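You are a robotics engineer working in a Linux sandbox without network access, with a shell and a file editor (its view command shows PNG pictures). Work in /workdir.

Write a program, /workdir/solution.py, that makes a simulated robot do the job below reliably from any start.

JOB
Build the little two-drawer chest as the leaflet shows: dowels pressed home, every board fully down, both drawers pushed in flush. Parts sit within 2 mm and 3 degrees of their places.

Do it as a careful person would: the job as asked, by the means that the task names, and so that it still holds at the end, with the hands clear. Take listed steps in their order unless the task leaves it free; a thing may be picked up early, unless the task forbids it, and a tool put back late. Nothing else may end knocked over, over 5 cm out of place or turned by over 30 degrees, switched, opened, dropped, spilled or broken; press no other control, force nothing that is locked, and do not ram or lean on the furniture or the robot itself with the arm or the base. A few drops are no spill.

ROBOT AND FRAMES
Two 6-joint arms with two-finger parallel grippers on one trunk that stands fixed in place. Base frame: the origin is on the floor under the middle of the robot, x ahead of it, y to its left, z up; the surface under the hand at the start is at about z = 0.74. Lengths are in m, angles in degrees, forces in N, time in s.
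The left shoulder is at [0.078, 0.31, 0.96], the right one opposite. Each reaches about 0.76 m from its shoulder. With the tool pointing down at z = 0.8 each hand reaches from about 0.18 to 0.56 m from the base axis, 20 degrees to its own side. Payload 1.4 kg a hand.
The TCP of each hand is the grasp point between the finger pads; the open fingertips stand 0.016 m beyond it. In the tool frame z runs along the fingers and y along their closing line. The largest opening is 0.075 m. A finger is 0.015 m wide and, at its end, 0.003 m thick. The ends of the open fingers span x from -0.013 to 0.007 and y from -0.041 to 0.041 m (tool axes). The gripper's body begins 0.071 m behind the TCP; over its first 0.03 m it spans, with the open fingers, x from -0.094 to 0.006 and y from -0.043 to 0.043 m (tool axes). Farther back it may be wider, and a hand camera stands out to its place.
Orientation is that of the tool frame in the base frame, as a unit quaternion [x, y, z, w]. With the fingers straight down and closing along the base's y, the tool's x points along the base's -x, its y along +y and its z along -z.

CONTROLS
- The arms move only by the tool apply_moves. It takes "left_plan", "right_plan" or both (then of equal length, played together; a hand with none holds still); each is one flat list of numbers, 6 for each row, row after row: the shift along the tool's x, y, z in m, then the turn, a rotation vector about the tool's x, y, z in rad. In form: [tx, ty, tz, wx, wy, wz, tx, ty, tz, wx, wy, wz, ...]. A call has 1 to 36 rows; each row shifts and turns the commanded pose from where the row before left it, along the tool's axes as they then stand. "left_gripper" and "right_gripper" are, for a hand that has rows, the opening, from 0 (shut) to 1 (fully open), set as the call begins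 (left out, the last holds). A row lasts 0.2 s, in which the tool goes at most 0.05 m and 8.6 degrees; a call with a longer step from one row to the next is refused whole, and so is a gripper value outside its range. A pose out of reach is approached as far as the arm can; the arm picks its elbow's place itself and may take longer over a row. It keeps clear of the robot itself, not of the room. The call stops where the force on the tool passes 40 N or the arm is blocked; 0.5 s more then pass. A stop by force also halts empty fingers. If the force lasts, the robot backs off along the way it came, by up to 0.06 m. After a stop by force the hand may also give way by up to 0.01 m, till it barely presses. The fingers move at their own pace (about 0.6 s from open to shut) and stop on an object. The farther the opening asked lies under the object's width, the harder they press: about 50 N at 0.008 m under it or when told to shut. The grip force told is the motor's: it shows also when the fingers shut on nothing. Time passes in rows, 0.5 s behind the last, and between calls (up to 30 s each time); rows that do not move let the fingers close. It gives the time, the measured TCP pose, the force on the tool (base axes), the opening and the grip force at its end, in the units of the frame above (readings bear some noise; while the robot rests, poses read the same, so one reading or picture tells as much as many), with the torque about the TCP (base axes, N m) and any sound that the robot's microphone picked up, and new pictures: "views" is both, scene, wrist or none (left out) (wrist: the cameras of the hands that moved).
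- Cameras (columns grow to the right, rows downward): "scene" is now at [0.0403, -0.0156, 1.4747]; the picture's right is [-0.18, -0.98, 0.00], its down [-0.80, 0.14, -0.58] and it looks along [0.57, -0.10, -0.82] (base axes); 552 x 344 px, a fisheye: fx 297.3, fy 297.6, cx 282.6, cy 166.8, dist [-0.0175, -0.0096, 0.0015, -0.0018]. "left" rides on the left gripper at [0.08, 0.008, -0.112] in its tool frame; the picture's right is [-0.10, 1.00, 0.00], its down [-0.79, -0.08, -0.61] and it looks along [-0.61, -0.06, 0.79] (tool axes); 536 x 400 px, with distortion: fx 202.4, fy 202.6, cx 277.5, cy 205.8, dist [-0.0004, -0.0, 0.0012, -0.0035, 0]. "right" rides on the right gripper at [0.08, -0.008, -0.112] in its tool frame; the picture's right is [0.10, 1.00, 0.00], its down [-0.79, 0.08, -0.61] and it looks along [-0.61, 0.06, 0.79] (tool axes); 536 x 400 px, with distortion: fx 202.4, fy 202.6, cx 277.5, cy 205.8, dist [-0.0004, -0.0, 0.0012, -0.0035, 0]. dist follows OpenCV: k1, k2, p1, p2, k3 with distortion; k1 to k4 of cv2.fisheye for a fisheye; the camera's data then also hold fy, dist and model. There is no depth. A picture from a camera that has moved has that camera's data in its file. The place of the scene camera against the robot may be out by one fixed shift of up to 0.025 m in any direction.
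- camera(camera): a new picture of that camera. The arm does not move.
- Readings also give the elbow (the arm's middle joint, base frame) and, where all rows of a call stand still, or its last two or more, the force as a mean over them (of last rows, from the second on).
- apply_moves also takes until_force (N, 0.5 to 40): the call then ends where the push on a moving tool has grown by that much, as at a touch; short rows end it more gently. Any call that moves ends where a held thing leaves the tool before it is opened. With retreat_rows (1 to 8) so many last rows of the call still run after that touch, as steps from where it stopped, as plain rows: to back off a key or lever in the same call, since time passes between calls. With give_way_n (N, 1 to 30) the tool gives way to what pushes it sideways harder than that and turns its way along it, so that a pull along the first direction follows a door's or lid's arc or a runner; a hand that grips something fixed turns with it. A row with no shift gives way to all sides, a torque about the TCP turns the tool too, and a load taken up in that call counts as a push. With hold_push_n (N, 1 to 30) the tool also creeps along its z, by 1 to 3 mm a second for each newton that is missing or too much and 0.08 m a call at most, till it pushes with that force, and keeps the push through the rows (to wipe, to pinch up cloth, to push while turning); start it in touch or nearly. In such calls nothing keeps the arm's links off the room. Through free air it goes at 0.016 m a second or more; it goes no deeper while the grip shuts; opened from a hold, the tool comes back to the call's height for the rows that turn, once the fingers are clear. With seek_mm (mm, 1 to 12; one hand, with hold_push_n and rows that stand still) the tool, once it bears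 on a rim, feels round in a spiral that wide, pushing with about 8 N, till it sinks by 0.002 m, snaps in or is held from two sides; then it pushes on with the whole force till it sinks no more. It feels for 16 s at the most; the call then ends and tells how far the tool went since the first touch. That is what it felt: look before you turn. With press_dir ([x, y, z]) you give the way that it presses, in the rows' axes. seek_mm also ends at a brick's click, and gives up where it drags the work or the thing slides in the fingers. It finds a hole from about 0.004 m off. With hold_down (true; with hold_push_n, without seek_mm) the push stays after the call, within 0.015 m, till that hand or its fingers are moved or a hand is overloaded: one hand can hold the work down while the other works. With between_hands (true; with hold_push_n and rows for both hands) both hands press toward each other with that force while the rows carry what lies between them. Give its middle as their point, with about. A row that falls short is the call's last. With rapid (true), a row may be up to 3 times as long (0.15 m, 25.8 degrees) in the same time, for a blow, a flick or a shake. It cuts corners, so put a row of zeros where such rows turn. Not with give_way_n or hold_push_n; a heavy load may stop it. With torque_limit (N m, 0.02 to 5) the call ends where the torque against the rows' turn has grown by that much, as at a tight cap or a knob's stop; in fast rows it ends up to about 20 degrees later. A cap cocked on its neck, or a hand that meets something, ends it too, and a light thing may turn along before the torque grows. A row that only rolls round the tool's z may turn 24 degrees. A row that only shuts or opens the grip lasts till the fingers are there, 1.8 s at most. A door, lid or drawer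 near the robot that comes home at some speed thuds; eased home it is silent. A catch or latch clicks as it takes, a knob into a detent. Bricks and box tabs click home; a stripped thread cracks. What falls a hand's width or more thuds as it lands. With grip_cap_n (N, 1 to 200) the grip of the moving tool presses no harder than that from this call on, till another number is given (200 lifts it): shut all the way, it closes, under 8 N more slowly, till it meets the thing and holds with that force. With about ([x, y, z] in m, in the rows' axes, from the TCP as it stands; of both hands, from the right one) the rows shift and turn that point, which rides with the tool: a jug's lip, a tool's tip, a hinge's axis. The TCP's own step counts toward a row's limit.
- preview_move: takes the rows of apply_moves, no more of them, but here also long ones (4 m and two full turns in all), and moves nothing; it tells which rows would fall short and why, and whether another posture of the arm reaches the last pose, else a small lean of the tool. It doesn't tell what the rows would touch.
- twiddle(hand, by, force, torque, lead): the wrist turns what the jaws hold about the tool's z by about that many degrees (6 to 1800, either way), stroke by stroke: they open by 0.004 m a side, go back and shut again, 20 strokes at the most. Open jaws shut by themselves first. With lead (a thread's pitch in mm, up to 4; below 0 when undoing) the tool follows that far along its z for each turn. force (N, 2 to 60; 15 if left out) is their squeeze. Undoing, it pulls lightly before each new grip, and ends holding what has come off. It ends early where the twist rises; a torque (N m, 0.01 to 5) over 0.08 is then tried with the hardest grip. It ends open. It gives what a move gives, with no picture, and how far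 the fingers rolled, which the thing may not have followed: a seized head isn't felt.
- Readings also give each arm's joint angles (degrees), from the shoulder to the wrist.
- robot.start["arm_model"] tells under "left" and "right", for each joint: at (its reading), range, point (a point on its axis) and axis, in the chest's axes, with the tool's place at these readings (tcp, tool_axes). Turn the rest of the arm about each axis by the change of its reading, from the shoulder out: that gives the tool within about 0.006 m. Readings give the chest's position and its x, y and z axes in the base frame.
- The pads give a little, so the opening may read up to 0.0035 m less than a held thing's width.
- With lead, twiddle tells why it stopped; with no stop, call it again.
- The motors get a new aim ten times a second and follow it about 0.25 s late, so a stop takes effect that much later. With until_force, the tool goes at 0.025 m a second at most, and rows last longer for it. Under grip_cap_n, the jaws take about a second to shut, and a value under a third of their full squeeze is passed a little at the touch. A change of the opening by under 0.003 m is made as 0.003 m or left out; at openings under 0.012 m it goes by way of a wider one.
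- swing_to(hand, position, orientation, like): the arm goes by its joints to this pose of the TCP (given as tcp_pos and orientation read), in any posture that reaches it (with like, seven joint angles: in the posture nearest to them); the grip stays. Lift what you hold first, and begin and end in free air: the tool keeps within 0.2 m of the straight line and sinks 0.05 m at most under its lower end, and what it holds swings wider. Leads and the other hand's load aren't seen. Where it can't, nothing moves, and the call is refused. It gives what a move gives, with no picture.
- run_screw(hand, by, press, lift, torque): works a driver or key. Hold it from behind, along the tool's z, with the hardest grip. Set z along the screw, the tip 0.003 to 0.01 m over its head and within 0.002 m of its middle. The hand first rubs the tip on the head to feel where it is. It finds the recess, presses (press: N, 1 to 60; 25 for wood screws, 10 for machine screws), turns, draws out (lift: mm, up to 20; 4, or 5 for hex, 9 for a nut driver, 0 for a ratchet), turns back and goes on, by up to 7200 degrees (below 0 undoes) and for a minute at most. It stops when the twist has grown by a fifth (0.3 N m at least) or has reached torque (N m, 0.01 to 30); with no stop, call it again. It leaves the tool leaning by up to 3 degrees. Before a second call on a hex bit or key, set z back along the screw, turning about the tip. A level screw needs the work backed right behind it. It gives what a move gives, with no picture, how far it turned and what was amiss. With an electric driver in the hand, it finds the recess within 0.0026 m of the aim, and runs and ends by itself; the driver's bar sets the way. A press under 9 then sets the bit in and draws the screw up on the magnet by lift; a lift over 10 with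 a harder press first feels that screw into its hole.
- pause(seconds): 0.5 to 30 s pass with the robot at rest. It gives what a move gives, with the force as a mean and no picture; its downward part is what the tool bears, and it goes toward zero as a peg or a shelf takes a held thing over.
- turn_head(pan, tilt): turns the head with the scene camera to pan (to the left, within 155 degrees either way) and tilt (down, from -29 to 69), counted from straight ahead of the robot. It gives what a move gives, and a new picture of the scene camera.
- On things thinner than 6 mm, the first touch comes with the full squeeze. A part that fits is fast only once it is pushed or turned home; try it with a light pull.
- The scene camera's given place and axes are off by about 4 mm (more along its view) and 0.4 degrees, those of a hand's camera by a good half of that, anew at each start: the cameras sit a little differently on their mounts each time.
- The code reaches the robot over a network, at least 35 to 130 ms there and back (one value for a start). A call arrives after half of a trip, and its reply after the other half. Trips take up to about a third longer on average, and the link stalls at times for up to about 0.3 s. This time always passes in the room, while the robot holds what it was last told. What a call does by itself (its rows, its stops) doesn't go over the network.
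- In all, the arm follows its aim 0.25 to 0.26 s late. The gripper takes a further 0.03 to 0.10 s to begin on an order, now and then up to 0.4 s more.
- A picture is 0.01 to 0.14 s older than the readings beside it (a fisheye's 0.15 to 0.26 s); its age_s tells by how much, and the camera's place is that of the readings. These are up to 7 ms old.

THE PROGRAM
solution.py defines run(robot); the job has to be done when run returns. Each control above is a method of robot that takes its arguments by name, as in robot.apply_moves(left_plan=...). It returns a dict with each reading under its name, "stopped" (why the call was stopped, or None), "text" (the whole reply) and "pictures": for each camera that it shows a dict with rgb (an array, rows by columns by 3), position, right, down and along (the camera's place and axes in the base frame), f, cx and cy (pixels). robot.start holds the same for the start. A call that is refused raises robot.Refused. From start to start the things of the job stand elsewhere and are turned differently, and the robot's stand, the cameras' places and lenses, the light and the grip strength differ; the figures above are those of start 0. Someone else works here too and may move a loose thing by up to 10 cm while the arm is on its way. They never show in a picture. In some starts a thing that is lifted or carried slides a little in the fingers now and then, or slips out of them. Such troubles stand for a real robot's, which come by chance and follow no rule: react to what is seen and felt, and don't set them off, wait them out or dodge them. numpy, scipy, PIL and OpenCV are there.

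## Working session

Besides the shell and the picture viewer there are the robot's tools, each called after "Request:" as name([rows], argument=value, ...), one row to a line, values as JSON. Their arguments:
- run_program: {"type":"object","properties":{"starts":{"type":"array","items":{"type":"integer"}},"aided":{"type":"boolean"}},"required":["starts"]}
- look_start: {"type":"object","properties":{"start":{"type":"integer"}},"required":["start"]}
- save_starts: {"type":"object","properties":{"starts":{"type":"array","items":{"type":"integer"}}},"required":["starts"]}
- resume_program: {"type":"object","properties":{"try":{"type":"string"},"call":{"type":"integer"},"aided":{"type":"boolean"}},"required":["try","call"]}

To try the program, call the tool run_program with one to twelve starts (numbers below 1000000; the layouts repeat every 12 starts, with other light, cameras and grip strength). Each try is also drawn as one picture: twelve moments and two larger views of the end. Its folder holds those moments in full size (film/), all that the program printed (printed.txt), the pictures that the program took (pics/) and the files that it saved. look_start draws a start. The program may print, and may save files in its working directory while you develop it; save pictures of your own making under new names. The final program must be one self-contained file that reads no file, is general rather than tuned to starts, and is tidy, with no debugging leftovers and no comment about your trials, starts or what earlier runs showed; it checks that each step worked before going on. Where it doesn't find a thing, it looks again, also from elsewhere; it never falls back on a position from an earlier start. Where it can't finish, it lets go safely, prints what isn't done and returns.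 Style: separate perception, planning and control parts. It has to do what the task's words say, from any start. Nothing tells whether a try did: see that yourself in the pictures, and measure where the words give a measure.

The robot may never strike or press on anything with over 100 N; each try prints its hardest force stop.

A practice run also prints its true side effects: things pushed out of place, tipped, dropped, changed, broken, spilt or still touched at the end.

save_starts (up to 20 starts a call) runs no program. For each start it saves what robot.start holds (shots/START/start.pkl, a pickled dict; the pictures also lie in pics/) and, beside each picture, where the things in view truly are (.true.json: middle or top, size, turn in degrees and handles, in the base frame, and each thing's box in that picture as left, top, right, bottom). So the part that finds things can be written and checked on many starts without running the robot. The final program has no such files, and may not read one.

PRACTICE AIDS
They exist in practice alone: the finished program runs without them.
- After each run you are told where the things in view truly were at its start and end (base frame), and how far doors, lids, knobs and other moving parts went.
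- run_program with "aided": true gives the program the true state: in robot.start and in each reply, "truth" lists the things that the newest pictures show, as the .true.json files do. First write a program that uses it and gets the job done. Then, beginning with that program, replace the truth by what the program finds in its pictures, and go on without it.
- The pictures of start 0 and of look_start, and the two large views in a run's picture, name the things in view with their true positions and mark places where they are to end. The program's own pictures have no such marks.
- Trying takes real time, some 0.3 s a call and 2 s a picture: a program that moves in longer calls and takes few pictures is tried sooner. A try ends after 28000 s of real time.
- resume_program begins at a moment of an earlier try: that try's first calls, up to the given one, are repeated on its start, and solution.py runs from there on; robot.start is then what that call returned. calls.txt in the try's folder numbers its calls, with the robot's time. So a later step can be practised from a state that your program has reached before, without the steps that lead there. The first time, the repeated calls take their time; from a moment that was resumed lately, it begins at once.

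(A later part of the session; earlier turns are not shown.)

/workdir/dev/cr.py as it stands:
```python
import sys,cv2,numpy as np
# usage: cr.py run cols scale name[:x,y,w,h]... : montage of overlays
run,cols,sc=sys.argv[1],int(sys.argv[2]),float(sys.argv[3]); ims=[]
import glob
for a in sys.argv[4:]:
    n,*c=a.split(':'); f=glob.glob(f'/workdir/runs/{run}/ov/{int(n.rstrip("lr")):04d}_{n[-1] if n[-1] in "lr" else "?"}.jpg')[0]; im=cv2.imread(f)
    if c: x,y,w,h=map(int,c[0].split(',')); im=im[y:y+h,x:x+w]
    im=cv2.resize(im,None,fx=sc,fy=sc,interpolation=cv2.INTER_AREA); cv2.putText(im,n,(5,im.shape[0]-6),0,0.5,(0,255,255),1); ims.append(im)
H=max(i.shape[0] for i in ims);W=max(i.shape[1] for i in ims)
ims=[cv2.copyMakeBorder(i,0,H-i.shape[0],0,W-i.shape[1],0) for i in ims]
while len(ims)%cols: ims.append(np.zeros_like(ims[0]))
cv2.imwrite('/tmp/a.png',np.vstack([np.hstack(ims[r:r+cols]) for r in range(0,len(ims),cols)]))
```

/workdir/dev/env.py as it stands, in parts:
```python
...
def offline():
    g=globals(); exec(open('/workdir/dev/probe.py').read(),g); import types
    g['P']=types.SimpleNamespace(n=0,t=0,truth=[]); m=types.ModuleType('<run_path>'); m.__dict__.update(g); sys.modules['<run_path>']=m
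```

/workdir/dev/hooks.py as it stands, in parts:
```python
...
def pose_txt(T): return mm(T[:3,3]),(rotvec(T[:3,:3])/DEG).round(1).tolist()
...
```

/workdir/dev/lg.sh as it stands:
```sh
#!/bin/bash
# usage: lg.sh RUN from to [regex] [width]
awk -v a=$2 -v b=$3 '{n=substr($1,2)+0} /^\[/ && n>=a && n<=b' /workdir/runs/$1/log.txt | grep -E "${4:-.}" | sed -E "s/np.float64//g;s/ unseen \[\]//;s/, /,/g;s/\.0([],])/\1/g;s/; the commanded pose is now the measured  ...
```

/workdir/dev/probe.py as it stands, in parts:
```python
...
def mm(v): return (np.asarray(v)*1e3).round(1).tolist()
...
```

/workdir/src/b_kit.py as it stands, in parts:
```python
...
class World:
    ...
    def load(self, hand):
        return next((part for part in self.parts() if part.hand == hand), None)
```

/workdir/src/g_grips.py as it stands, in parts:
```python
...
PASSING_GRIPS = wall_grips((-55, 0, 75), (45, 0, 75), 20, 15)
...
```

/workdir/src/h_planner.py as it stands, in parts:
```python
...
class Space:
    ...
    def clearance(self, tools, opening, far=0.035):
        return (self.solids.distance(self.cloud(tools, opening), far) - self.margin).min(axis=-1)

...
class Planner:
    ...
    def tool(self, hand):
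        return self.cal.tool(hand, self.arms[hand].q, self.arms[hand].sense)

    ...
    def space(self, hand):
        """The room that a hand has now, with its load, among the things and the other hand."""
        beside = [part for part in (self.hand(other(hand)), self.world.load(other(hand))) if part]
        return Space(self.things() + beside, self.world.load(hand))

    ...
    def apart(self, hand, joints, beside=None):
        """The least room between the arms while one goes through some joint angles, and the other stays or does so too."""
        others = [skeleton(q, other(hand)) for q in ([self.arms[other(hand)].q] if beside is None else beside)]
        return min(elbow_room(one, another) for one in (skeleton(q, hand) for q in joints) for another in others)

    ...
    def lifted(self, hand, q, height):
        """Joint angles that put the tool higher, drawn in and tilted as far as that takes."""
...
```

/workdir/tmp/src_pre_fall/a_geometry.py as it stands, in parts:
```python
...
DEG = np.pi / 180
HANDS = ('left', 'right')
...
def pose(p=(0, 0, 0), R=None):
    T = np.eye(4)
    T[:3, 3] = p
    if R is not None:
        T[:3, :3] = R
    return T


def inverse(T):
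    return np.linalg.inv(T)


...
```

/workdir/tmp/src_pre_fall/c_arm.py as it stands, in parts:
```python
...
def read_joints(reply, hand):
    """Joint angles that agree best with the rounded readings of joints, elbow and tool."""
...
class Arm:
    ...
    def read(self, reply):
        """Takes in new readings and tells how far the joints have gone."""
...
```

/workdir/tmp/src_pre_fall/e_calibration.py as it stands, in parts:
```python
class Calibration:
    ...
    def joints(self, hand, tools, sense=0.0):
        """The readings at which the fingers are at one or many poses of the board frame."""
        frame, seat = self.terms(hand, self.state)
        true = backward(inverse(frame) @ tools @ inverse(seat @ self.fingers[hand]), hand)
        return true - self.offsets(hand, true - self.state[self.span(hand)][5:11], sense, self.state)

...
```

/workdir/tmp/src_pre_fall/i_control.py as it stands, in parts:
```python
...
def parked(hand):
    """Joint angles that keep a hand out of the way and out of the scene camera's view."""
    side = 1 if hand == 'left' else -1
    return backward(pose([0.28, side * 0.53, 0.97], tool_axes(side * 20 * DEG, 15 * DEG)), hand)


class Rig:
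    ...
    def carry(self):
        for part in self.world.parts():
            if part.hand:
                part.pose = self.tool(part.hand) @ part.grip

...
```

```bash
cd /workdir; grep -n "==" runs/045_start1016/log.txt | cut -c1-260 | sed -n '3,40p' | sed 's/np.float64//'
```

```text
66:[89 179s] == take partition ([-0.5, 185.2, 0.2], [0.0, -0.1, -0.0]) ([-7.2, 185.9, 42.0], 0.0, 0) left -0.2 [-9.3, 0.0, 70.7] [ 0.21  0.   -0.98]
74:[98 192s] == set_down partition ([84.6, 0.1, 17.3], [0.0, 0.0, 0.0])
81:[107 211s] == join partition ([-1.7, -0.1, 16.9], [-0.0, -0.0, -0.3]) ([77.0, 0.3, 59.0], 0.0, 0) ([84.7, 0.4, 0.4], [0.0, 0.0, 0.0]) ([84.0, 0.5, 8.0], 0.0, 0)
82:[107 211s] == take right side ([-0.5, 232.3, 0.3], [0.0, -0.1, -0.0]) ([-0.0, 232.0, 42.0], 0.0, 0) left -1.0 [6.5, 0.0, 71.0] [ 0.  0. -1.]
90:[116 224s] == set_down right side ([-109.7, -0.0, 39.9], [0.0, -0.1, -45.0])
99:[127 243s] == take right side ([-109.3, -0.7, 39.9], [-0.0, -0.0, -45.0]) ([-109.0, 0.1, 82.0], -45.0, 0) right -0.7 [6.5, 0.0, 71.0] [ 0.  0. -1.]
109:[142 274s] == set_down right side ([84.6, -127.2, 17.4], [-0.0, -0.0, 0.0])
116:[150 289s] == join right side ([-2.6, -127.3, 16.9], [0.0, -0.0, -0.5]) ([82.2, -126.6, 59.0], 0.0, 0) ([84.9, -0.2, 0.4], [-0.0, -0.0, 0.1]) ([84.0, 0.5, 8.0], 0.0, 0)
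117:[150 289s] == take left side ([-0.5, 279.6, 0.4], [-0.0, -0.2, -0.0]) ([0.1, 279.0, 42.0], 0.0, 0) left -0.2 [-9.3, 0.0, 70.7] [ 0.21  0.   -0.98]
125:[160 305s] == drop left side [-2.0, -35.0, 45.0, 19.0, -0.0, 15.0]
128:[163 311s] == relocate ['left side']
134:[176 362s] == found left side True ([-18.6, 276.1, 22.0], [9.0, 0.0, -90.0], 90) ([-17.8, 275.7, 21.0], 264.0, 90)
135:[178 374s] == relocated [('drawer', ([-133.8, -280.1, 0.1], [0.0, -0.1, 0.7])), ('drawer', ([59.8, -230.1, -0.2], [-0.2, -0.2, -90.9])), ('top', ([-99.5, 0.1, 25.0], [-0.0, -0.2, 0.3]))]
136:[178 374s] == salvage <<run_path>.Choice object at 0x7f71e4601fd0>
137:[178 374s] == shove ('left', (-2.2), [57.6, 282.5, 18.9], [25.0, 277.5, 18.9], [0.0, -0.34, -0.94])
140:[189 405s] == relocate ['left side']
144:[198 439s] == found left side True ([-45.8, 276.2, 23.0], [7.0, -1.0, -90.0], 90) ([-44.8, 275.3, 21.0], 264.0, 90)
145:[200 449s] == relocated [('drawer', ([-133.8, -280.1, 0.1], [0.0, -0.1, 0.7])), ('drawer', ([59.8, -230.1, -0.2], [-0.2, -0.2, -90.9])), ('top', ([-99.7, 1.1, 25.0], [-0.0, -0.2, 0.2]))]
146:[200 449s] == salvage <<run_path>.Choice object at 0x7f71e4603350>
147:[200 449s] == shove ('left', (-2.5), [35.7, 280.6, 20.6], [3.0, 276.8, 20.6], [0.0, -0.34, -0.94])
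150:[211 476s] == relocate ['left side', 'back']
154:[221 518s] == found left side True ([-69.0, 274.8, 18.8], [5.0, -10.0, -90.0], 90) ([-68.8, 273.8, 18.0], 270.0, 91)
156:[226 535s] == relocated [('drawer', ([-134.0, -280.1, 0.1], [0.0, -0.1, 0.8])), ('drawer', ([59.8, -230.1, -0.2], [-0.2, -0.2, -90.9])), ('top', ([-99.5, 1.4, 25.1], [-0.0, -0.3, 0.3]))]
157:[226 535s] == salvage <<run_path>.Choice object at 0x7f71e35fd7d0>
158:[226 535s] == shove ('left', (-2.6), [6.6, 275.7, 27.3], [-36.3, 272.0, 27.3], [0.0, -0.34, -0.94])
162:[237 565s] == relocate ['left side']
166:[246 601s] == found left side True ([-102.9, 272.0, 16.0], [3.0, -7.0, -90.0], 90) ([-102.8, 272.2, 15.0], 271.0, 90)
167:[248 609s] == relocated [('drawer', ([-134.0, -280.2, 0.1], [0.0, -0.1, 0.7])), ('drawer', ([59.8, -230.1, -0.2], [-0.2, -0.2, -90.9])), ('top', ([-99.8, 0.6, 25.1], [-0.1, -0.3, 0.1]))]
168:[248 609s] == salvage <<run_path>.Choice object at 0x7f71e35fe350>
169:[248 609s] == shove ('left', (-11.9), [-21.7, 270.9, 21.1], [-54.7, 269.2, 21.1], [0.0, -0.34, -0.94])
172:[259 636s] == relocate ['left side']
176:[268 669s] == found left side True ([-117.7, 271.1, 9.4], [1.0, -0.0, -90.0], 90) ([-116.7, 271.0, 7.0], 242.0, 90)
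177:[270 680s] == relocated [('drawer', ([-134.0, -280.2, 0.1], [0.0, -0.1, 0.7])), ('drawer', ([59.8, -230.1, -0.2], [-0.2, -0.2, -90.9])), ('top', ([-99.8, 0.7, 25.1], [-0.1, -0.2, 0.1]))]
178:[270 680s] == salvage <<run_path>.Choice object at 0x7f71e3780d50>
179:[270 680s] == shove <<run_path>.Choice object at 0x7f71e35ffa50>
181:[270 680s] == recover 
182:[274 692s] == relocate ['left side']
186:[284 721s] == found left side True ([-117.1, 270.9, 9.1], [1.0, -0.0, -90.0], 90) ([-116.7, 271.0, 7.0], 242.0, 90)
```

```bash
cd /workdir; dev/lg.sh 045_start1018 227 256 . 220; python3 dev/cr.py 045_start1018 3 0.55 $(ls runs/045_start1018/ov | awk -F'[_.]' '$1>=227 && $1<=243 {printf "%d%s ", $1, $2}')
```

```text
227 look l [(72,81)] ('held',(55,55),[83.7,30.5,14],[-1,-0,-0.08])
227 == picked ([117.2,268.4,74.6],[-20,6,-87],87) ([117,268,73],46,87) tip [30.6,6.9,83.5] [0.05,1,-0.08]
227 == pass_on ([61.1,-35.2,155.9],[43.9,38.1,-141.3]) left side right 0 [-42.5,0,71] [ 0.  0. -1.]
230 look l [(131,144)] ('held',(52,49),[83.7,30.1,14.3],[-1,-0,-0.08])
232 look lr [(125,145),(100,107)] ('held',(82,78),[83.8,29.9,14.4],[-1,-0,-0.08])
233 settle r [0.3,-0.3,0.5]
234 look lr [(121,144),(94,102)] ('held',(84,80),[83.9,29.8,14.4],[-1,0,-0.08])
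234 settle r [0.2,-0.5,0]
235 look lr [(122,144),(92,103)] ('held',(84,78),[83.9,29.8,14.4],[-1,0,-0.08])
236 settle r [-0.6,0,0.4]
237 fingers r 0.0 14.3 tip [68.3,-51.9,212.2]
238 fingers l 32.0 31.9 tip [8.8,-95.8,191.5]
239 TROUBLE the left hand finds no free way
239 == recover 
241 == set_down left side ([-110.2,-59.6,40.3],[0.1,-0.2,-134.9])
241 TROUBLE the left hand finds no free way
241 == recover 
243 == set_down left side ([-110.2,-59.6,40.3],[0.1,-0.2,-134.9])
243 TROUBLE the left hand finds no free way
243 == recover 
245 == set_down left side ([-110.2,-59.6,40.3],[0.1,-0.2,-134.9])
245 TROUBLE the left hand finds no free way
245 == recover 
247 == set_down left side ([-110.2,-59.6,40.3],[0.1,-0.2,-134.9])
247 TROUBLE the left hand finds no free way
247 == recover 
249 == set_down left side ([-110.2,-59.6,40.3],[0.1,-0.2,-134.9])
249 TROUBLE the left hand finds no free way
249 == recover 
251 == set_down left side ([-110.2,-59.6,40.3],[0.1,-0.2,-134.9])
251 TROUBLE the left hand finds no free way
251 == recover 
254 == set_down left side ([-110.2,-59.6,40.3],[0.1,-0.2,-134.9])
```

View /tmp/a.png

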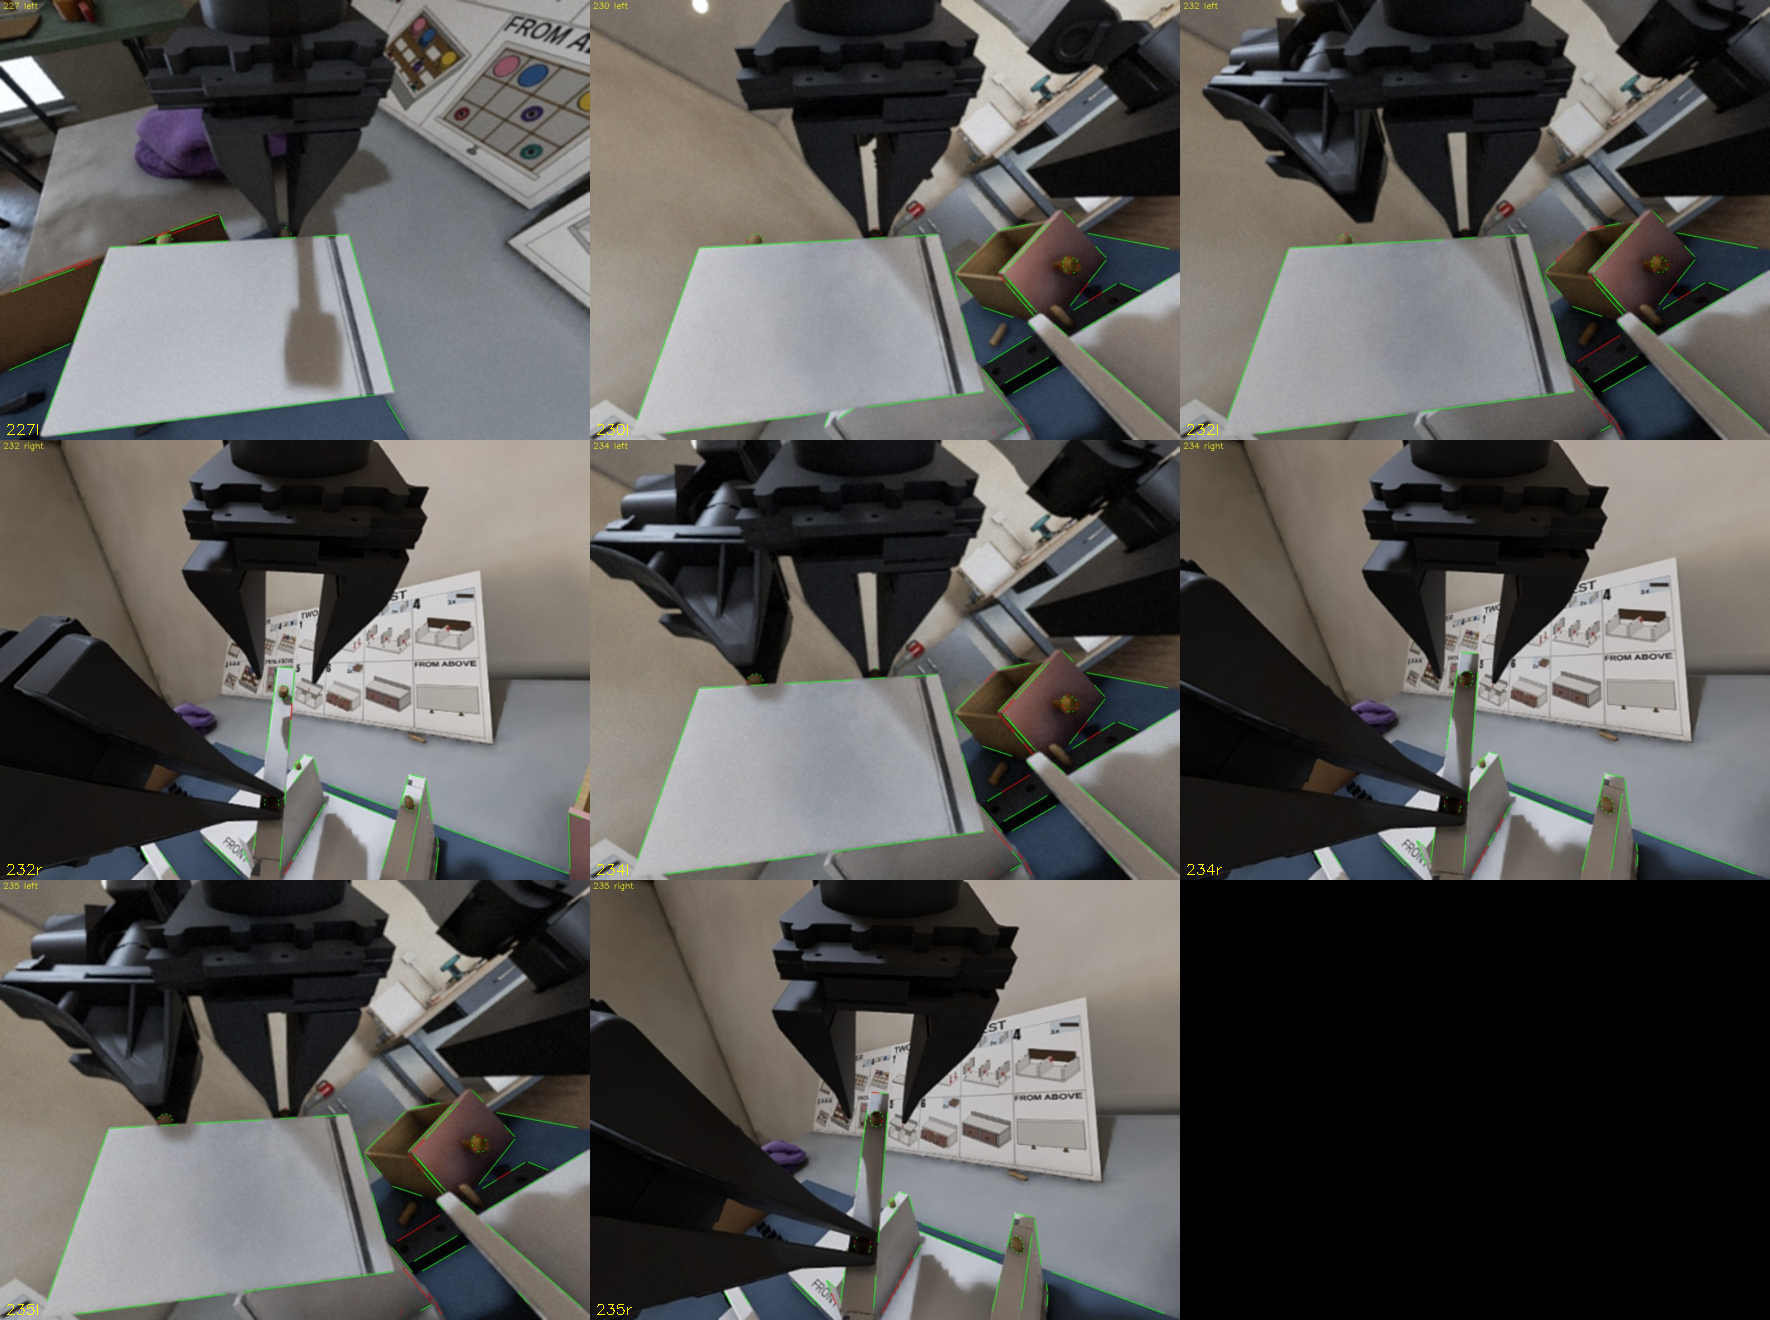

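```bash
cd /workdir; cat dev/env.py dev/probe.py; cat dev/hooks.py | cut -c1-250; cat /tmp/s6.py
```

```text
import glob as _g
for _f in sorted(_g.glob('/workdir/src/[a-z]_*.py'))+['/workdir/dev/dbg.py']: exec(compile(open(_f).read(),_f,'exec'))
def offline():
    g=globals(); exec(open('/workdir/dev/probe.py').read(),g); import types
    g['P']=types.SimpleNamespace(n=0,t=0,truth=[]); m=types.ModuleType('<run_path>'); m.__dict__.update(g); sys.modules['<run_path>']=m
import types,traceback
def register():
    m=types.ModuleType(Part.__module__); m.__dict__.update(globals()); sys.modules[Part.__module__]=m
def strip(r):
    o=dict(r); o.pop('text',None)
    if 'pictures' in o: o['pictures']={c:{k:v for k,v in p.items() if k!='rgb'} for c,p in o['pictures'].items()}
    return o
LOGF=None
def say(*a):
    global LOGF
    LOGF=LOGF or open('log.txt','a'); print(f'[{P.n} {P.t:.0f}s]',*a,file=LOGF,flush=True)
class Probe:
    def __init__(s,robot): s.robot=robot; s.start=robot.start; s.Refused=robot.Refused; s.n=0; s.t=0; s.log=[('start',{},strip(s.start))]; s.truth={}; s.note(s.start); s.looks=0
    def note(s,r):
        s.t=r.get('t',s.t); s.force={h:np.round(r.get(h+'_wrist_force',[0,0,0])).astype(int).tolist() for h in HANDS}
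        if 'truth' in r: s.truth=r['truth']
    def __getattr__(s,name):
        if name.startswith('__'): raise AttributeError(name)
        def f(**k):
            s.n+=1; r=getattr(s.robot,name)(**k); s.log.append((name,k,strip(r))); s.note(r)
            odd={a:b for a,b in r.items() if a=='heard' or ' hand' in a or 'went since' in a or (a=='stopped' and b)}
            if odd: say('  !',odd)
            return r
        return f
class Pk(pickle.Pickler):
    def persistent_id(s,o): return 'robot' if isinstance(o,Probe) else None
class Un(pickle.Unpickler):
    def persistent_id(s,o): return None
    def persistent_load(s,i): return P
def keep(job,name):
    register(); f=open(name+'.ck','wb'); Pk(f).dump((job,P.n)); f.close(); say('checkpoint',name)
def load(name):
    register(); job,P.n=Un(open('/workdir/runs/'+name+'.ck','rb')).load(); return job
def mm(v): return (np.asarray(v)*1e3).round(1).tolist()
def true_board():
    tb=[t for t in P.truth if 'work board' in t['name']]
    if tb: P.B=pose([tb[0]['centre'][0],tb[0]['centre'][1],0.749],rot_z((tb[0]['yaw']+90)*DEG))
    return P.__dict__.get('B')
def true_of(part):
    B=true_board(); key=part.name.split()[-1].replace('chest','plinth'); ts=[t for t in P.truth if key in t['name']]
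    if B is None or not ts: return None,
    cs=[apply(inverse(B),t['centre']) for t in ts]; i=int(np.argmin([np.linalg.norm(c-part.pose[:3,3]) for c in cs]))
    return mm(cs[i]),float(round(ts[i]['yaw']-heading(B)/DEG+90,1)),ts[i]['tilt']
def wrap(cls,name,after=None,before=None):
    f=getattr(cls,name)
    def g(self,*a,**k):
        if before: before(self,*a,**k)
        r=f(self,*a,**k)
        if after: after(self,r,*a,**k)
        return r
    setattr(cls,name,g)
def after_look(rig,r,*hands):
    os.makedirs('ov',exist_ok=True)
    for p in r[0]:
        cv2.imwrite(f'ov/{P.n:04d}_{p.hand[0]}.jpg',overlay(p,2,txt=f'{P.n} {p.hand}'),[1,88])
    c=r[0][0].counts; tr=[(int((p.outline.trust>0.4).sum()),len(p.outline.trust)) for p in r[0]]
    say('look',''.join(h[0] for h in hands),tr,'unseen',[(p.name,c[p]) for p in c if c[p][0]>=10 and p not in r[1]],*[('held',c[p],mm(p.grip[:3,3]),p.grip[:3,2].round(2).tolist()) for p in c if p.hand])
def after_settle(rig,r,hand,goal,point=TIP_MIDDLE,*a,**k): say('settle',hand[0],mm(apply(rig.tool(hand),point)-apply(goal,point)))
_seek=seek
def seek(pictures,part,others):
    r=_seek(pictures,part,others)
    if r is not None: say('  stray',part.name,pictures[0].counts[part],mm(r[:3,3]-part.pose[:3,3]),round(np.linalg.norm(step_between(r,part.pose)[3:])/DEG,1))
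    return r
def trouble_init(self,*a): Exception.__init__(self,*a); say('TROUBLE',*a)
def instrument(robot):
    global P
    P=Probe(robot); wrap(Rig,'look',after_look); wrap(Rig,'settle',after_settle); Trouble.__init__=trouble_init
    return P
def finish():
    pickle.dump(P.log,open('log.pkl','wb')); print('calls',P.n,'t',P.t,'cpu',round(time.process_time()))
def show(d): return mm(d.pose[:3,3])
def pose_txt(T): return mm(T[:3,3]),(rotvec(T[:3,:3])/DEG).round(1).tolist()
def desc(part,T): return mm(apply(T,[part.middle()[0],0,0.0425])),(Rotation.from_matrix(T[:3,:3]).as_euler('ZYX')/DEG).round().tolist(),round(np.arccos(min(T[2,2],1))/DEG)
def rel(s,p): return pose_txt(inverse(s.world.chest.pose)@p.pose)
def hooks():
    for n in ('lay_out','hand_over','insert','drive'):
        wrap(Dowelling,n,before=lambda s,*a,n=n:say('==',n,*[(d.hand,mm(d.grip[:3,3]),d.grip[:3,2].round(2).tolist(),mm(s.overlap(d))) for d in a[:1]],*a[1:2]))
    for n in ('pick','nudge'):
        wrap(Dowelling,n,before=lambda s,d,c,*a,n=n:say('==',n,show(d),true_of(d)[0],c.hand,round(c.score,1),*a,'known',len(s.world.loose_dowels()),'empty',len(s.empty)))
    wrap(Survey,'find_dowels',lambda s,r,*a,**k:say('dowels',[(show(d),true_of(d)[0]) for d in s.world.loose_dowels()]))
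    wrap(Rig,'set_fingers',lambda s,r,h,o,**k:say('fingers',h[0],mm(o),mm(r),'tip',mm(apply(s.tool(h),TIP_MIDDLE))))
    wrap(Rig,'press',lambda s,r,h,*a,**k:say('press',h[0],a,r,P.force[h],mm(apply(s.tool(h),TIP_MIDDLE)),[pose_txt(d.pose) for d in s.world.parts() if d.hand]))
    def bd(s,r,d,start,f):
        foot=apply(d.pose,DOWEL_END); h=min(s.empty,key=lambda h:np.linalg.norm(s.mouth(h)-foot))
        say('bear',d.hand[0],f,'foot',mm(foot-s.mouth(h)),'tilt',(d.pose[:2,2]/DEG).round(1).tolist(),P.force[d.hand],s.rig.snaps,'true',true_of(d),true_of(s.world.chest))
    wrap(Dowelling,'bear_down',bd)
    def lk(s,r,*h):
        if 'insert' in [sys._getframe(i).f_code.co_name for i in (2,3)] and sys._getframe(2).f_code.co_name in ('insert','g'):
            d=s.world.load(h[0]); foot=apply(inverse(s.world.chest.pose)@d.pose,DOWEL_END)/MM; hole=min(HOLES,key=lambda h:np.linalg.norm(foot[:2]-h))
            say('entry',d.hand[0],(foot-[*hole,17]).round(1).tolist(),'tilt',(d.pose[:2,2]/DEG).round(1).tolist(),P.force[d.hand],true_of(d),true_of(s.world.chest))
    wrap(Rig,'look',lk)
    wrap(Bench,'take',before=lambda s,p,c,*a:say('== take',p.name,pose_txt(p.pose),true_of(p),c.hand,round(c.score,1),mm(c.tool[:3,3]),c.tool[:3,2].round(2)))
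    wrap(Bench,'pass_on',before=lambda s,p,c,T:say('== pass_on',pose_txt(T),p.name,c.hand,round(c.score,1),mm(c.tool[:3,3]),c.tool[:3,2].round(2)))
    wrap(Bench,'set_down',before=lambda s,p,T:say('== set_down',p.name,pose_txt(T)))
    wrap(Bench,'hover',lambda s,r,p,*a,**k:say('hover',p.name,rel(s,p),true_of(p),'q',(s.rig.arms[p.hand].q/DEG).round().tolist()))
    wrap(Bench,'push_down',before=lambda s,p,f:say('== push_down',mm(p),f))
    wrap(Carcass,'misfit',lambda s,r,p,*a:say('== misfit',p.name,mm(r),rel(s,p),true_of(p),'chest',pose_txt(s.chest.pose),true_of(s.chest)))
    wrap(Carcass,'lower',lambda s,r,p,pl,h,*a:say('lower',p.name,mm(h),'stays',mm(r),rel(s,p),P.force[p.hand]))
    wrap(Planner,'vantage',lambda s,r,h,p,*a:say('vantage',h[0],p.name,mm(r[1]),r[0] is not None and mm((r[0]@inverse(s.cal.fingers[h]))[:3,3])))
    wrap(Survey,'relocate',lambda s,r:say('== relocated',[(p.name,pose_txt(p.pose)) for p in s.world.drawers+[s.world.top]]),lambda s:say('== relocate',[p.name for p in s.world.parts() if p.lost]))
    wrap(Drawers,'push',before=lambda s,p,proud:say('== push',mm(proud),rel(s,p),true_of(p),true_of(s.chest)))
    wrap(Drawers,'pull',before=lambda s,p:say('== pull',rel(s,p),true_of(p),true_of(s.chest)))
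    wrap(Chest,'join',before=lambda s,p,T:say('== join',p.name,pose_txt(inverse(s.pose)@p.pose),true_of(p),pose_txt(s.pose),true_of(s)))
    wrap(Bench,'slide_board',lambda s,r,g:say('== slid',mm(g[:2,3]),mm(s.cal.board()[:2,3]),true_board() is not None and pose_txt(true_board())))
    wrap(Rig,'glide',lambda s,r,h,*a,**k:[say('glide',d.name,pose_txt(inverse(s.world.chest.pose)@d.pose) if d.name=='drawer' else mm(apply(inverse(s.world.chest.pose)@d.pose,BACK_FEET)-np.array([0.057,0,0.092])),P.force[h]) for d in s.world.parts() 
    wrap(Rig,'follow',lambda s,r,paths,*a,**k:len(paths)==2 and s.world.room and say('both',[mm(s.tool(h)[:3,3]) for h in HANDS],P.force))
    wrap(Rig,'move',lambda s,r,h,*a,**k:r or say('wary',h[0],mm(s.tool(h)[:3,3])))
    wrap(Job,'next_stop',lambda s,r,g,*a:say('next_stop',mm(g[:2,3]),r is not None and mm(r[:2,3]),[round(s.rig.plan.handle(h,np.eye(4)).score,1) for h in HANDS]))
    wrap(Job,'recover',before=lambda s:say('== recover','' if sys.exc_info()[0] is Trouble else traceback.format_exc()))
    wrap(Survey,'recognise',lambda s,r,pic,p,*a:say('== recognise',p.name,pic.hand,r,pose_txt(p.pose),true_of(p)))
    wrap(Survey,'find_upright',lambda s,r,p:say('== found',p.name,not p.lost,desc(p,p.pose),true_of(p)))
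    wrap(Planner,'salvage',lambda s,c,p:say('== salvage',c and (c.hand,round(c.score,1),mm(c.opening),'tip',mm(apply(c.tool,TIP_MIDDLE)),c.tool[:3,2].round(2).tolist(),(p.pose@c.tool)[:3,2].round(2).tolist())))
    wrap(Planner,'shove',lambda s,c,p:say('== shove',c and (c.hand,round(c.score,1),mm(apply(c.tool,TIP_MIDDLE)),mm(apply(c.end,TIP_MIDDLE)),c.tool[:3,2].round(2).tolist())))
    wrap(Righting,'pick_up',lambda s,r,p,c:say('== picked',desc(p,p.pose),true_of(p),'tip',mm(apply(inverse(p.grip),TIP_MIDDLE)),p.grip[2,:3].round(2).tolist()))
    wrap(Survey,'still_there',lambda s,r,d:say('== still_there',show(d),r))
    wrap(Rig,'forget_command',before=lambda s,*h:len(h)==1 and sys._getframe(2).f_code.co_name=='move' and say('DESYNC',h,((s.arms[h[0]].command-s.arms[h[0]].q)/DEG).round(1)))
def stages(robot,names,ck=None):
    instrument(robot); hooks(); name=''
    try:
        job=load(ck) if ck else Job(P)
        if not ck: job.survey.begin()
        for name in names:
            (getattr(job,name) if isinstance(name,str) else lambda:name(job))(); name=getattr(name,'__name__',name); keep(job,name); print(name,P.n,round(P.t),end='; ')
    except Exception: say(traceback.format_exc()); print('FAILED',name,traceback.format_exc()[-200:])
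    finally: finish()
__name__='x'; exec(open('/tmp/f1.py').read().replace("exec(open('/tmp/fall.py').read())","pass"))
for st in map(int,sys.argv[1:]):
    run=f'044_start{st}'; job,part,pics,tr=load(run+'/data'); t0=time.time(); w=job.world; pl=job.rig.plan
    T,share=pin_down(pics[:4],part,[w.room]+w.besides(part)); part.pose=T
    print(st,part.name,desc(part,part.pose),round(share,2),'was',desc(part,np.load(f'/tmp/T{st}.npy')),round(time.time()-t0))
    t0=time.time(); c=pl.salvage(part); s=pl.shove(part)
    print('    shove',s.hand,round(s.score,1),s.hand and (mm(apply(s.tool,TIP_MIDDLE)),mm(apply(s.end,TIP_MIDDLE)),s.tool[:3,2].round(2)))
    if c:
        T=c.tool; print('    grip',c.hand,round(c.score,1),'open',mm(c.opening),'tip',mm(apply(T,TIP_MIDDLE)),'z',T[:3,2].round(2),'world z',(part.pose@T)[:3,2].round(2),'clear',mm(Space(pl.things()).clearance(part.pose@T,c.opening)),round(time.time()-t0,1))
        part.hand=c.hand; part.grip=inverse(drawn_in(T,0.008 if apply(T,TIP_MIDDLE)[2]>0.074 else 0.015))
        stages=[w.top.pose@pose((-0.01,y,0.015),rot_z(t*DEG)) for y in (-0.06,-0.03,0,0.03,0.06) for t in range(-135,136,15)]
        d=pl.choose(part.hand,Grips(0.03,[(S@inverse(part.grip),0) for S in pl.vacant(part,stages)]),[np.eye(4)]); t0=time.time()
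        try:
            g,place=pl.second_grip(part); print('    down',round(d.score,1),'pass',mm(apply(g.tool,TIP_MIDDLE)),g.tool[:3,0].round(2),desc(part,place),[(pl.cal.joints(h,place@T)/DEG).round().tolist() for h,T in ((part.hand,inverse(part.grip)),(g.hand,g.tool))],round(time.time()-t0,1))
        except Trouble as e: print('    down',round(d.score,1),e)
```

```bash
cd /workdir; cat src/c_arm.py | sed -n 1,150p; cat dev/drop.py
```

```text
# ======================================================================================
# The arms: kinematics in the robot's base frame, and the shape of a hand
# ======================================================================================

SHOULDER = {'left': np.array([0.06, 0.3, 0.96]), 'right': np.array([0.06, -0.3, 0.96])}
SHOULDER_OUT, UPPER_ARM, FOREARM, FOREARM_BEND, WRIST = 0.0191, 0.264, 0.2531, 0.2398, 0.0748
TOOL = np.array([0.0441, 0, 0.1654])
JOINT_LOW = np.array([-120, -60, 36, -81, -80, -110]) * DEG
JOINT_HIGH = np.array([120, 105, 165, 81, 80, 110]) * DEG
STIFFNESS = np.array([350, 350, 350, 20, 20, 20.0])
STICKING = np.array([0.06, 0.28, 0.1, 0.45, 0.4, 0.38]) * DEG
FULL_OPENING = 0.075
TIP = 0.016
HAND_LINE, ARM_GAP = np.linspace(-TOOL, [-0.044, 0, -0.04], 6), 0.13


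def chain(q, hand):
    """The joints' places and axes, and the tool's pose."""
    R1 = rot_z(q[0])
    R2, R3, R4 = R1 @ rot_y(q[1]), R1 @ rot_y(q[1] + q[2] - FOREARM_BEND), R1 @ rot_y(q[1] + q[2] + q[3])
    R6 = R4 @ rot_x(q[4]) @ rot_z(q[5])
    shoulder = SHOULDER[hand] + SHOULDER_OUT * R1[:, 0]
    elbow = shoulder + UPPER_ARM * R2[:, 2]
    wrist = elbow + FOREARM * R3[:, 2]
    hub = wrist + WRIST * R4[:, 2]
    places = np.array([SHOULDER[hand], shoulder, elbow, wrist, hub, hub])
    axes = np.array([R1[:, 2], R1[:, 1], R1[:, 1], R1[:, 1], R4[:, 0], R6[:, 2]])
    return places, axes, pose(hub + R6 @ TOOL, R6)


def forward(q, hand):
    return chain(q, hand)[2]


def jacobian(q, hand, point=(0, 0, 0)):
    """Shift and turn (base axes) of a point of the tool for a turn of each joint."""
    places, axes, tool = chain(q, hand)
    return np.vstack([np.cross(axes, apply(tool, point) - places).T, axes.T])


def backward(T, hand):
    """Joint angles for one or many tool poses; NaN beyond the arm's length."""
    R = T[..., :3, :3]
    hub = T[..., :3, 3] - R @ TOOL - SHOULDER[hand]
    q0 = np.arctan2(hub[..., 1], hub[..., 0])
    c, s = np.cos(q0)[..., None], np.sin(q0)[..., None]
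    ahead, aside = c * R[..., 0, :] + s * R[..., 1, :], c * R[..., 1, :] - s * R[..., 0, :]
    pitch = np.arctan2(ahead[..., 2], R[..., 2, 2]) % (2 * np.pi)
    out = np.hypot(hub[..., 0], hub[..., 1]) - SHOULDER_OUT - WRIST * np.sin(pitch)
    up = hub[..., 2] - WRIST * np.cos(pitch)
    cosine = (out ** 2 + up ** 2 - UPPER_ARM ** 2 - FOREARM ** 2) / (2 * UPPER_ARM * FOREARM)
    bend = np.where(np.abs(cosine) < 1, np.arccos(np.clip(cosine, -1, 1)), np.nan)
    q1 = np.arctan2(out, up) - np.arctan2(FOREARM * np.sin(bend), UPPER_ARM + FOREARM * np.cos(bend))
    q2 = bend + FOREARM_BEND
    return np.stack([q0, q1, q2, pitch - q1 - q2, -np.arcsin(np.clip(aside[..., 2], -1, 1)),
                     np.arctan2(aside[..., 0], aside[..., 1])], axis=-1)


def read_joints(reply, hand):
    """Joint angles that agree best with the rounded readings of joints, elbow and tool."""
    angles = reply[hand + '_joint angles']
    side = -1 if hand == 'left' else 1
    q = np.array([side * angles[0], angles[1], angles[3], angles[4], side * (angles[5] - 90), side * angles[6]]) * DEG
    places, axes, tool = chain(q, hand)
    elbow = np.cross(axes, places[2] - places).T * [1, 1, 0, 0, 0, 0]
    turn = Rotation.from_quat(reply[hand + '_orientation']).as_matrix() @ tool[:3, :3].T
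    J = np.vstack([np.eye(6), jacobian(q, hand), elbow[:2]])
    gap = np.r_[np.zeros(6), reply[hand + '_tcp_pos'] - tool[:3, 3], rotvec(turn), (reply[hand + '_elbow'] - places[2])[:2]]
    weight = 1 / np.r_[[0.04 * DEG] * 6, [0.06 * MM] * 3, [0.05 * DEG] * 3, [0.12 * MM] * 2]
    return q + np.linalg.lstsq(J * weight[:, None], gap * weight, rcond=None)[0]


def joint_room(q):
    """How far the nearest joint is from its limit; negative if beyond it or out of reach."""
    return np.nan_to_num(np.minimum(q - JOINT_LOW, JOINT_HIGH - q), nan=-1.0).min(axis=-1)


def skeleton(q, hand):
    """Points along an arm's two long links, and then along its wrist and hand."""
    places, _, tool = chain(q, hand)
    links = np.linspace(places[1:4], places[2:5], 6, axis=1).reshape(-1, 3)
    return np.vstack([links, apply(tool, HAND_LINE), apply(tool, [[0.07, 0, -0.125]])])


def elbow_room(one, another):
    """How much more room than they need two skeletons, up to their hands, leave for the other arm; an elbow needs the most."""
    gaps = np.linalg.norm(one[:, None] - another, axis=2)
    gaps = np.minimum(gaps, gaps.T).min(axis=1)
    return min(gaps[:18].min() - ARM_GAP, gaps[5] - 0.185)


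def tool_axes(azimuth, tilt, roll=0.0):
    """Fingers down, tilted forward toward the azimuth with the camera underneath, then rolled."""
    return rot_z(azimuth) @ rot_y(-tilt) @ np.diag([-1.0, 1, -1]) @ rot_z(roll)


# Along a finger, in millimetres: z in the tool frame, x of its back edge, its thickness.
FINGER = np.array([(16, -6, 3), (12, -10, 3.7), (8, -13.5, 4.5), (0, -20.5, 6.2), (-10, -30, 9.5), (-20, -41, 12.5),
                   (-32, -58, 16), (-42, -80, 19), (-54, -94, 23), (-68, -94, 25)])
FINGER_FRONT = 6
HAND_BOXES = [(-94, 7, -44, 44, -101, -68, BLACK), (-76, -12, -32, 32, -200, -101, BLACK),
              (-12, 70, -10, 10, -134, -122, BLACK), (66, 100, -22, 22, -138, -114, BLACK), (72, 92, -22, 22, -114, -104, BLACK)]


def hand_boxes(width):
    """Boxes round a hand that is open this wide."""
    half = width / MM / 2
    boxes = list(HAND_BOXES)
    for (z1, front, thin), (z0, back, thick) in zip(FINGER[:-1], FINGER[1:]):
        outer, edge = half + (thin + thick) / 2, (front + back) / 2
        boxes += [(edge, FINGER_FRONT, low, high, z0, z1, BLACK) for low, high in ((half, outer), (-outer, -half))]
    return boxes


def make_hand(hand, width, at):
    part = Part(hand + ' hand', hand_boxes(width), at=at, edges=False)
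    part.hand = hand
    return part


def make_fingertips(width, at):
    """The ends of both fingers, as their camera sees them."""
    half = width / MM / 2 + 0.4
    corners = np.array([(x, half + y, z) for z, back, thick in ((16, -5.5, 2.75), (2, -18.5, 5.5))
                        for x in (back, 5.2) for y in (0, thick)])
    return Part('fingertips', rounds=[(corners * [1, side, 1], BLACK) for side in (1, -1)], at=at)


class Arm:
    """One arm: its readings, its command, the side of its gears' play, and the sag of its joints."""

    def __init__(self, hand, reply):
        self.hand = hand
        self.q = self.command = read_joints(reply, hand)
        self.command_known = True
        self.sense, self.sag = np.zeros(6), np.zeros(6)
        self.read(reply)

    def read(self, reply):
        """Takes in new readings and tells how far the joints have gone."""
        before, self.q = self.q, read_joints(reply, self.hand)
        moved = self.q - before
        self.sense = np.clip(self.sense + moved / (0.12 * DEG) * (np.abs(moved) > 0.07 * DEG), -1, 1)
        lead = self.command - self.q
        self.sag = np.clip(self.sag, lead - 1.3 * STICKING, lead + 1.3 * STICKING)
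        self.width, self.force = reply[self.hand + '_width'], reply[self.hand + '_wrist_force']
        self.gripping = self.width > 0.001 and reply[self.hand + '_grasp_force'] > 5
        return np.linalg.norm(moved)
def drop(job,rng,k):
    w=job.world; part=w.uprights[k]; rig=job.rig
    for u in w.uprights[:k]:
        if u.home: continue
        place=pose(np.array([0,UPRIGHTS[u.name][2],PLINTH_TOP])*MM)
        stages=[w.top.pose@pose((-0.01,y,0.015),rot_z(t*DEG)) for y in (-0.06,-0.03,0,0.03,0.06) for t in range(-135,136,15)]
        def step():
            if not u.hand: job.bench.fetch(u,UPRIGHT_GRIPS,[w.chest.pose@raised(place,0.012)],stages=stages)
            job.bench.set_down(u,w.chest.pose@place); w.chest.join(u,inverse(w.chest.pose)@pose(u.pose[:3,3],w.chest.pose[:3,:3]))
        job.persist(step,lambda:u.home)
    job.persist(lambda:job.bench.take(part,rig.plan.either(UPRIGHT_GRIPS,[part.pose],[part])),lambda:part.hand)
    hand=part.hand; home=pose((0,UPRIGHTS[part.name][1]*MM,0))
    for _ in range(300):
        d=rng.uniform([-25,-75,18,-20,-10,-15],[35,18,55,20,10,15])
        T=pose(home[:3,3]+d[:3]*MM,rot_z(d[5]*DEG)@rot_y(d[4]*DEG)@rot_x(d[3]*DEG)); tool=T@inverse(part.grip)
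        if abs(d[3])>6 and joint_room(rig.cal.joints(hand,tool))>2*DEG and rig.plan.space(hand).clearance(tool,0.035)>0.004: break
    say('== drop',part.name,d.round().tolist())
    rig.go(hand,tool); rig.set_fingers(hand,0.04); job.write_off(part); rig.rise(hand,0.06)
    return part
def true_pose_txt(part):
    B=true_board(); ts=[t for t in P.truth if part.name in t['name']]
    return [(mm(apply(inverse(B),t['centre'])),t['yaw'],t['tilt'],t['size']) for t in ts]
def seed_of(robot): return int(abs(robot.start['pictures']['scene']['f'])*1e4)%100000+int(robot.start['pictures']['left']['rgb'].sum())%1000
```

```bash
cd /workdir; cat > /tmp/r1.py <<'E'
exec(open('/workdir/dev/env.py').read()); offline()
job=load('045_start1018/dropped'); L=pickle.load(open('/workdir/runs/045_start1018/log.pkl','rb'))
rig=job.rig; pl=rig.plan; part=job.world.uprights[2]
for n in (238,239,241,243,251):
    print(n,L[n][0],[ (read_joints(L[n][2],h)/DEG).round().tolist() for h in HANDS])
r=L[239][2]
for h in HANDS: rig.arms[h].q=read_joints(r,h); rig.arms[h].width=r[h+'_width']
part.hand='right'; part.lost=False; part.grip=inverse([t for t in PASSING_GRIPS.tools if abs(t[0,3]+0.0425)<0.0005 and t[2,2]<-0.999][1]); rig.carry(); print(pose_txt(part.pose))
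hand='left'; start=rig.arms[hand].q; goal=parked(hand); print((goal/DEG).round())
sp=pl.space(hand); print('clear',mm(sp.clearance(pl.cal.tool(hand,start),0.032)),'apart',mm(pl.apart(hand,[start])))
for h in (0.025,0.05,0.09,0.13):
    q=pl.lifted(hand,start,h); print(h,(q/DEG).round(),mm(sp.clearance(pl.cal.tool(hand,q),0.032)),mm(pl.apart(hand,[q])))
for s in np.linspace(0,0.4,9):
    q=start+s*(goal-start); print(s,mm(sp.clearance(pl.cal.tool(hand,q),0.032)),mm(pl.apart(hand,[q])))
T=pl.tool(hand)
for d in (0.02,0.04,0.06,0.09):
    q=pl.cal.joints(hand,T@pose((0,0,-d))); print('back',d,(q/DEG).round(),mm(sp.clearance(pl.cal.tool(hand,q),0.032)),mm(pl.apart(hand,[q])))
for d in (2,4,8,12):
    q=start+[d*DEG,0,0,0,0,0]; print('swing',d,mm(sp.clearance(pl.cal.tool(hand,q),0.032)),mm(pl.apart(hand,[q])))
E
python3 /tmp/r1.py
```

```text
238 apply_moves [[-62.0, 17.0, 118.0, -28.0, -7.0, 33.0], [17.0, 10.0, 102.0, 33.0, -26.0, 0.0]]
239 apply_moves [[-64.0, 14.0, 114.0, -22.0, -9.0, 32.0], [17.0, 10.0, 102.0, 33.0, -26.0, 0.0]]
241 apply_moves [[-64.0, 14.0, 114.0, -22.0, -9.0, 32.0], [17.0, 10.0, 102.0, 33.0, -26.0, 0.0]]
243 apply_moves [[-64.0, 14.0, 114.0, -22.0, -9.0, 32.0], [17.0, 10.0, 102.0, 33.0, -26.0, 0.0]]
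251 apply_moves [[-63.0, 14.0, 115.0, -23.0, -9.0, 32.0], [17.0, 10.0, 103.0, 33.0, -26.0, 0.0]]Traceback (most recent call last):
  File "/tmp/r1.py", line 8, in <module>
    part.hand='right'; part.lost=False; part.grip=inverse([t for t in PASSING_GRIPS.tools if abs(t[0,3]+0.0425)<0.0005 and t[2,2]<-0.999][1]); rig.carry(); print(pose_txt(part.pose))
                                                                                                                                                                  ^^^^^^^^
NameError: name 'pose_txt' is not defined
```

```bash
cd /workdir; sed -i "s/^job=load/exec(open('\/workdir\/dev\/hooks.py').read())\njob=load/" /tmp/r1.py; python3 /tmp/r1.py | tail -22
```

```text
clear 12.4 apart 1.8
0.025 [-64.  12. 111. -17.  -9.  32.] 8.0 -9.4
0.05 [-64.  10. 107. -11.  -9.  32.] -2.2 -20.0
0.09 [-64.   9.  99.  -2.  -9.  32.] 1.6 -42.1
0.13 [-64.   9.  90.   7.  -9.  32.] 10.3 -52.0
0.0 12.4 1.8
0.05 -2.8 -9.6
0.1 3.6 0.6
0.15000000000000002 15.7 27.9
0.2 28.5 64.7
0.25 28.5 95.2
0.30000000000000004 28.5 118.1
0.35000000000000003 28.5 146.0
0.4 28.5 177.2
back 0.02 [-65.  10. 118. -22.  -9.  32.] 12.4 14.0
back 0.04 [-65.   5. 121. -20. -10.  32.] 1.5 26.5
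back 0.06 [-66.   1. 124. -19. -10.  32.] -9.4 40.0
back 0.09 [-67.  -6. 128. -16. -11.  31.] -25.8 56.2
swing 2 5.7 -6.6
swing 4 -5.2 -12.4
swing 8 -4.8 -14.9
swing 12 -4.8 -5.1
```

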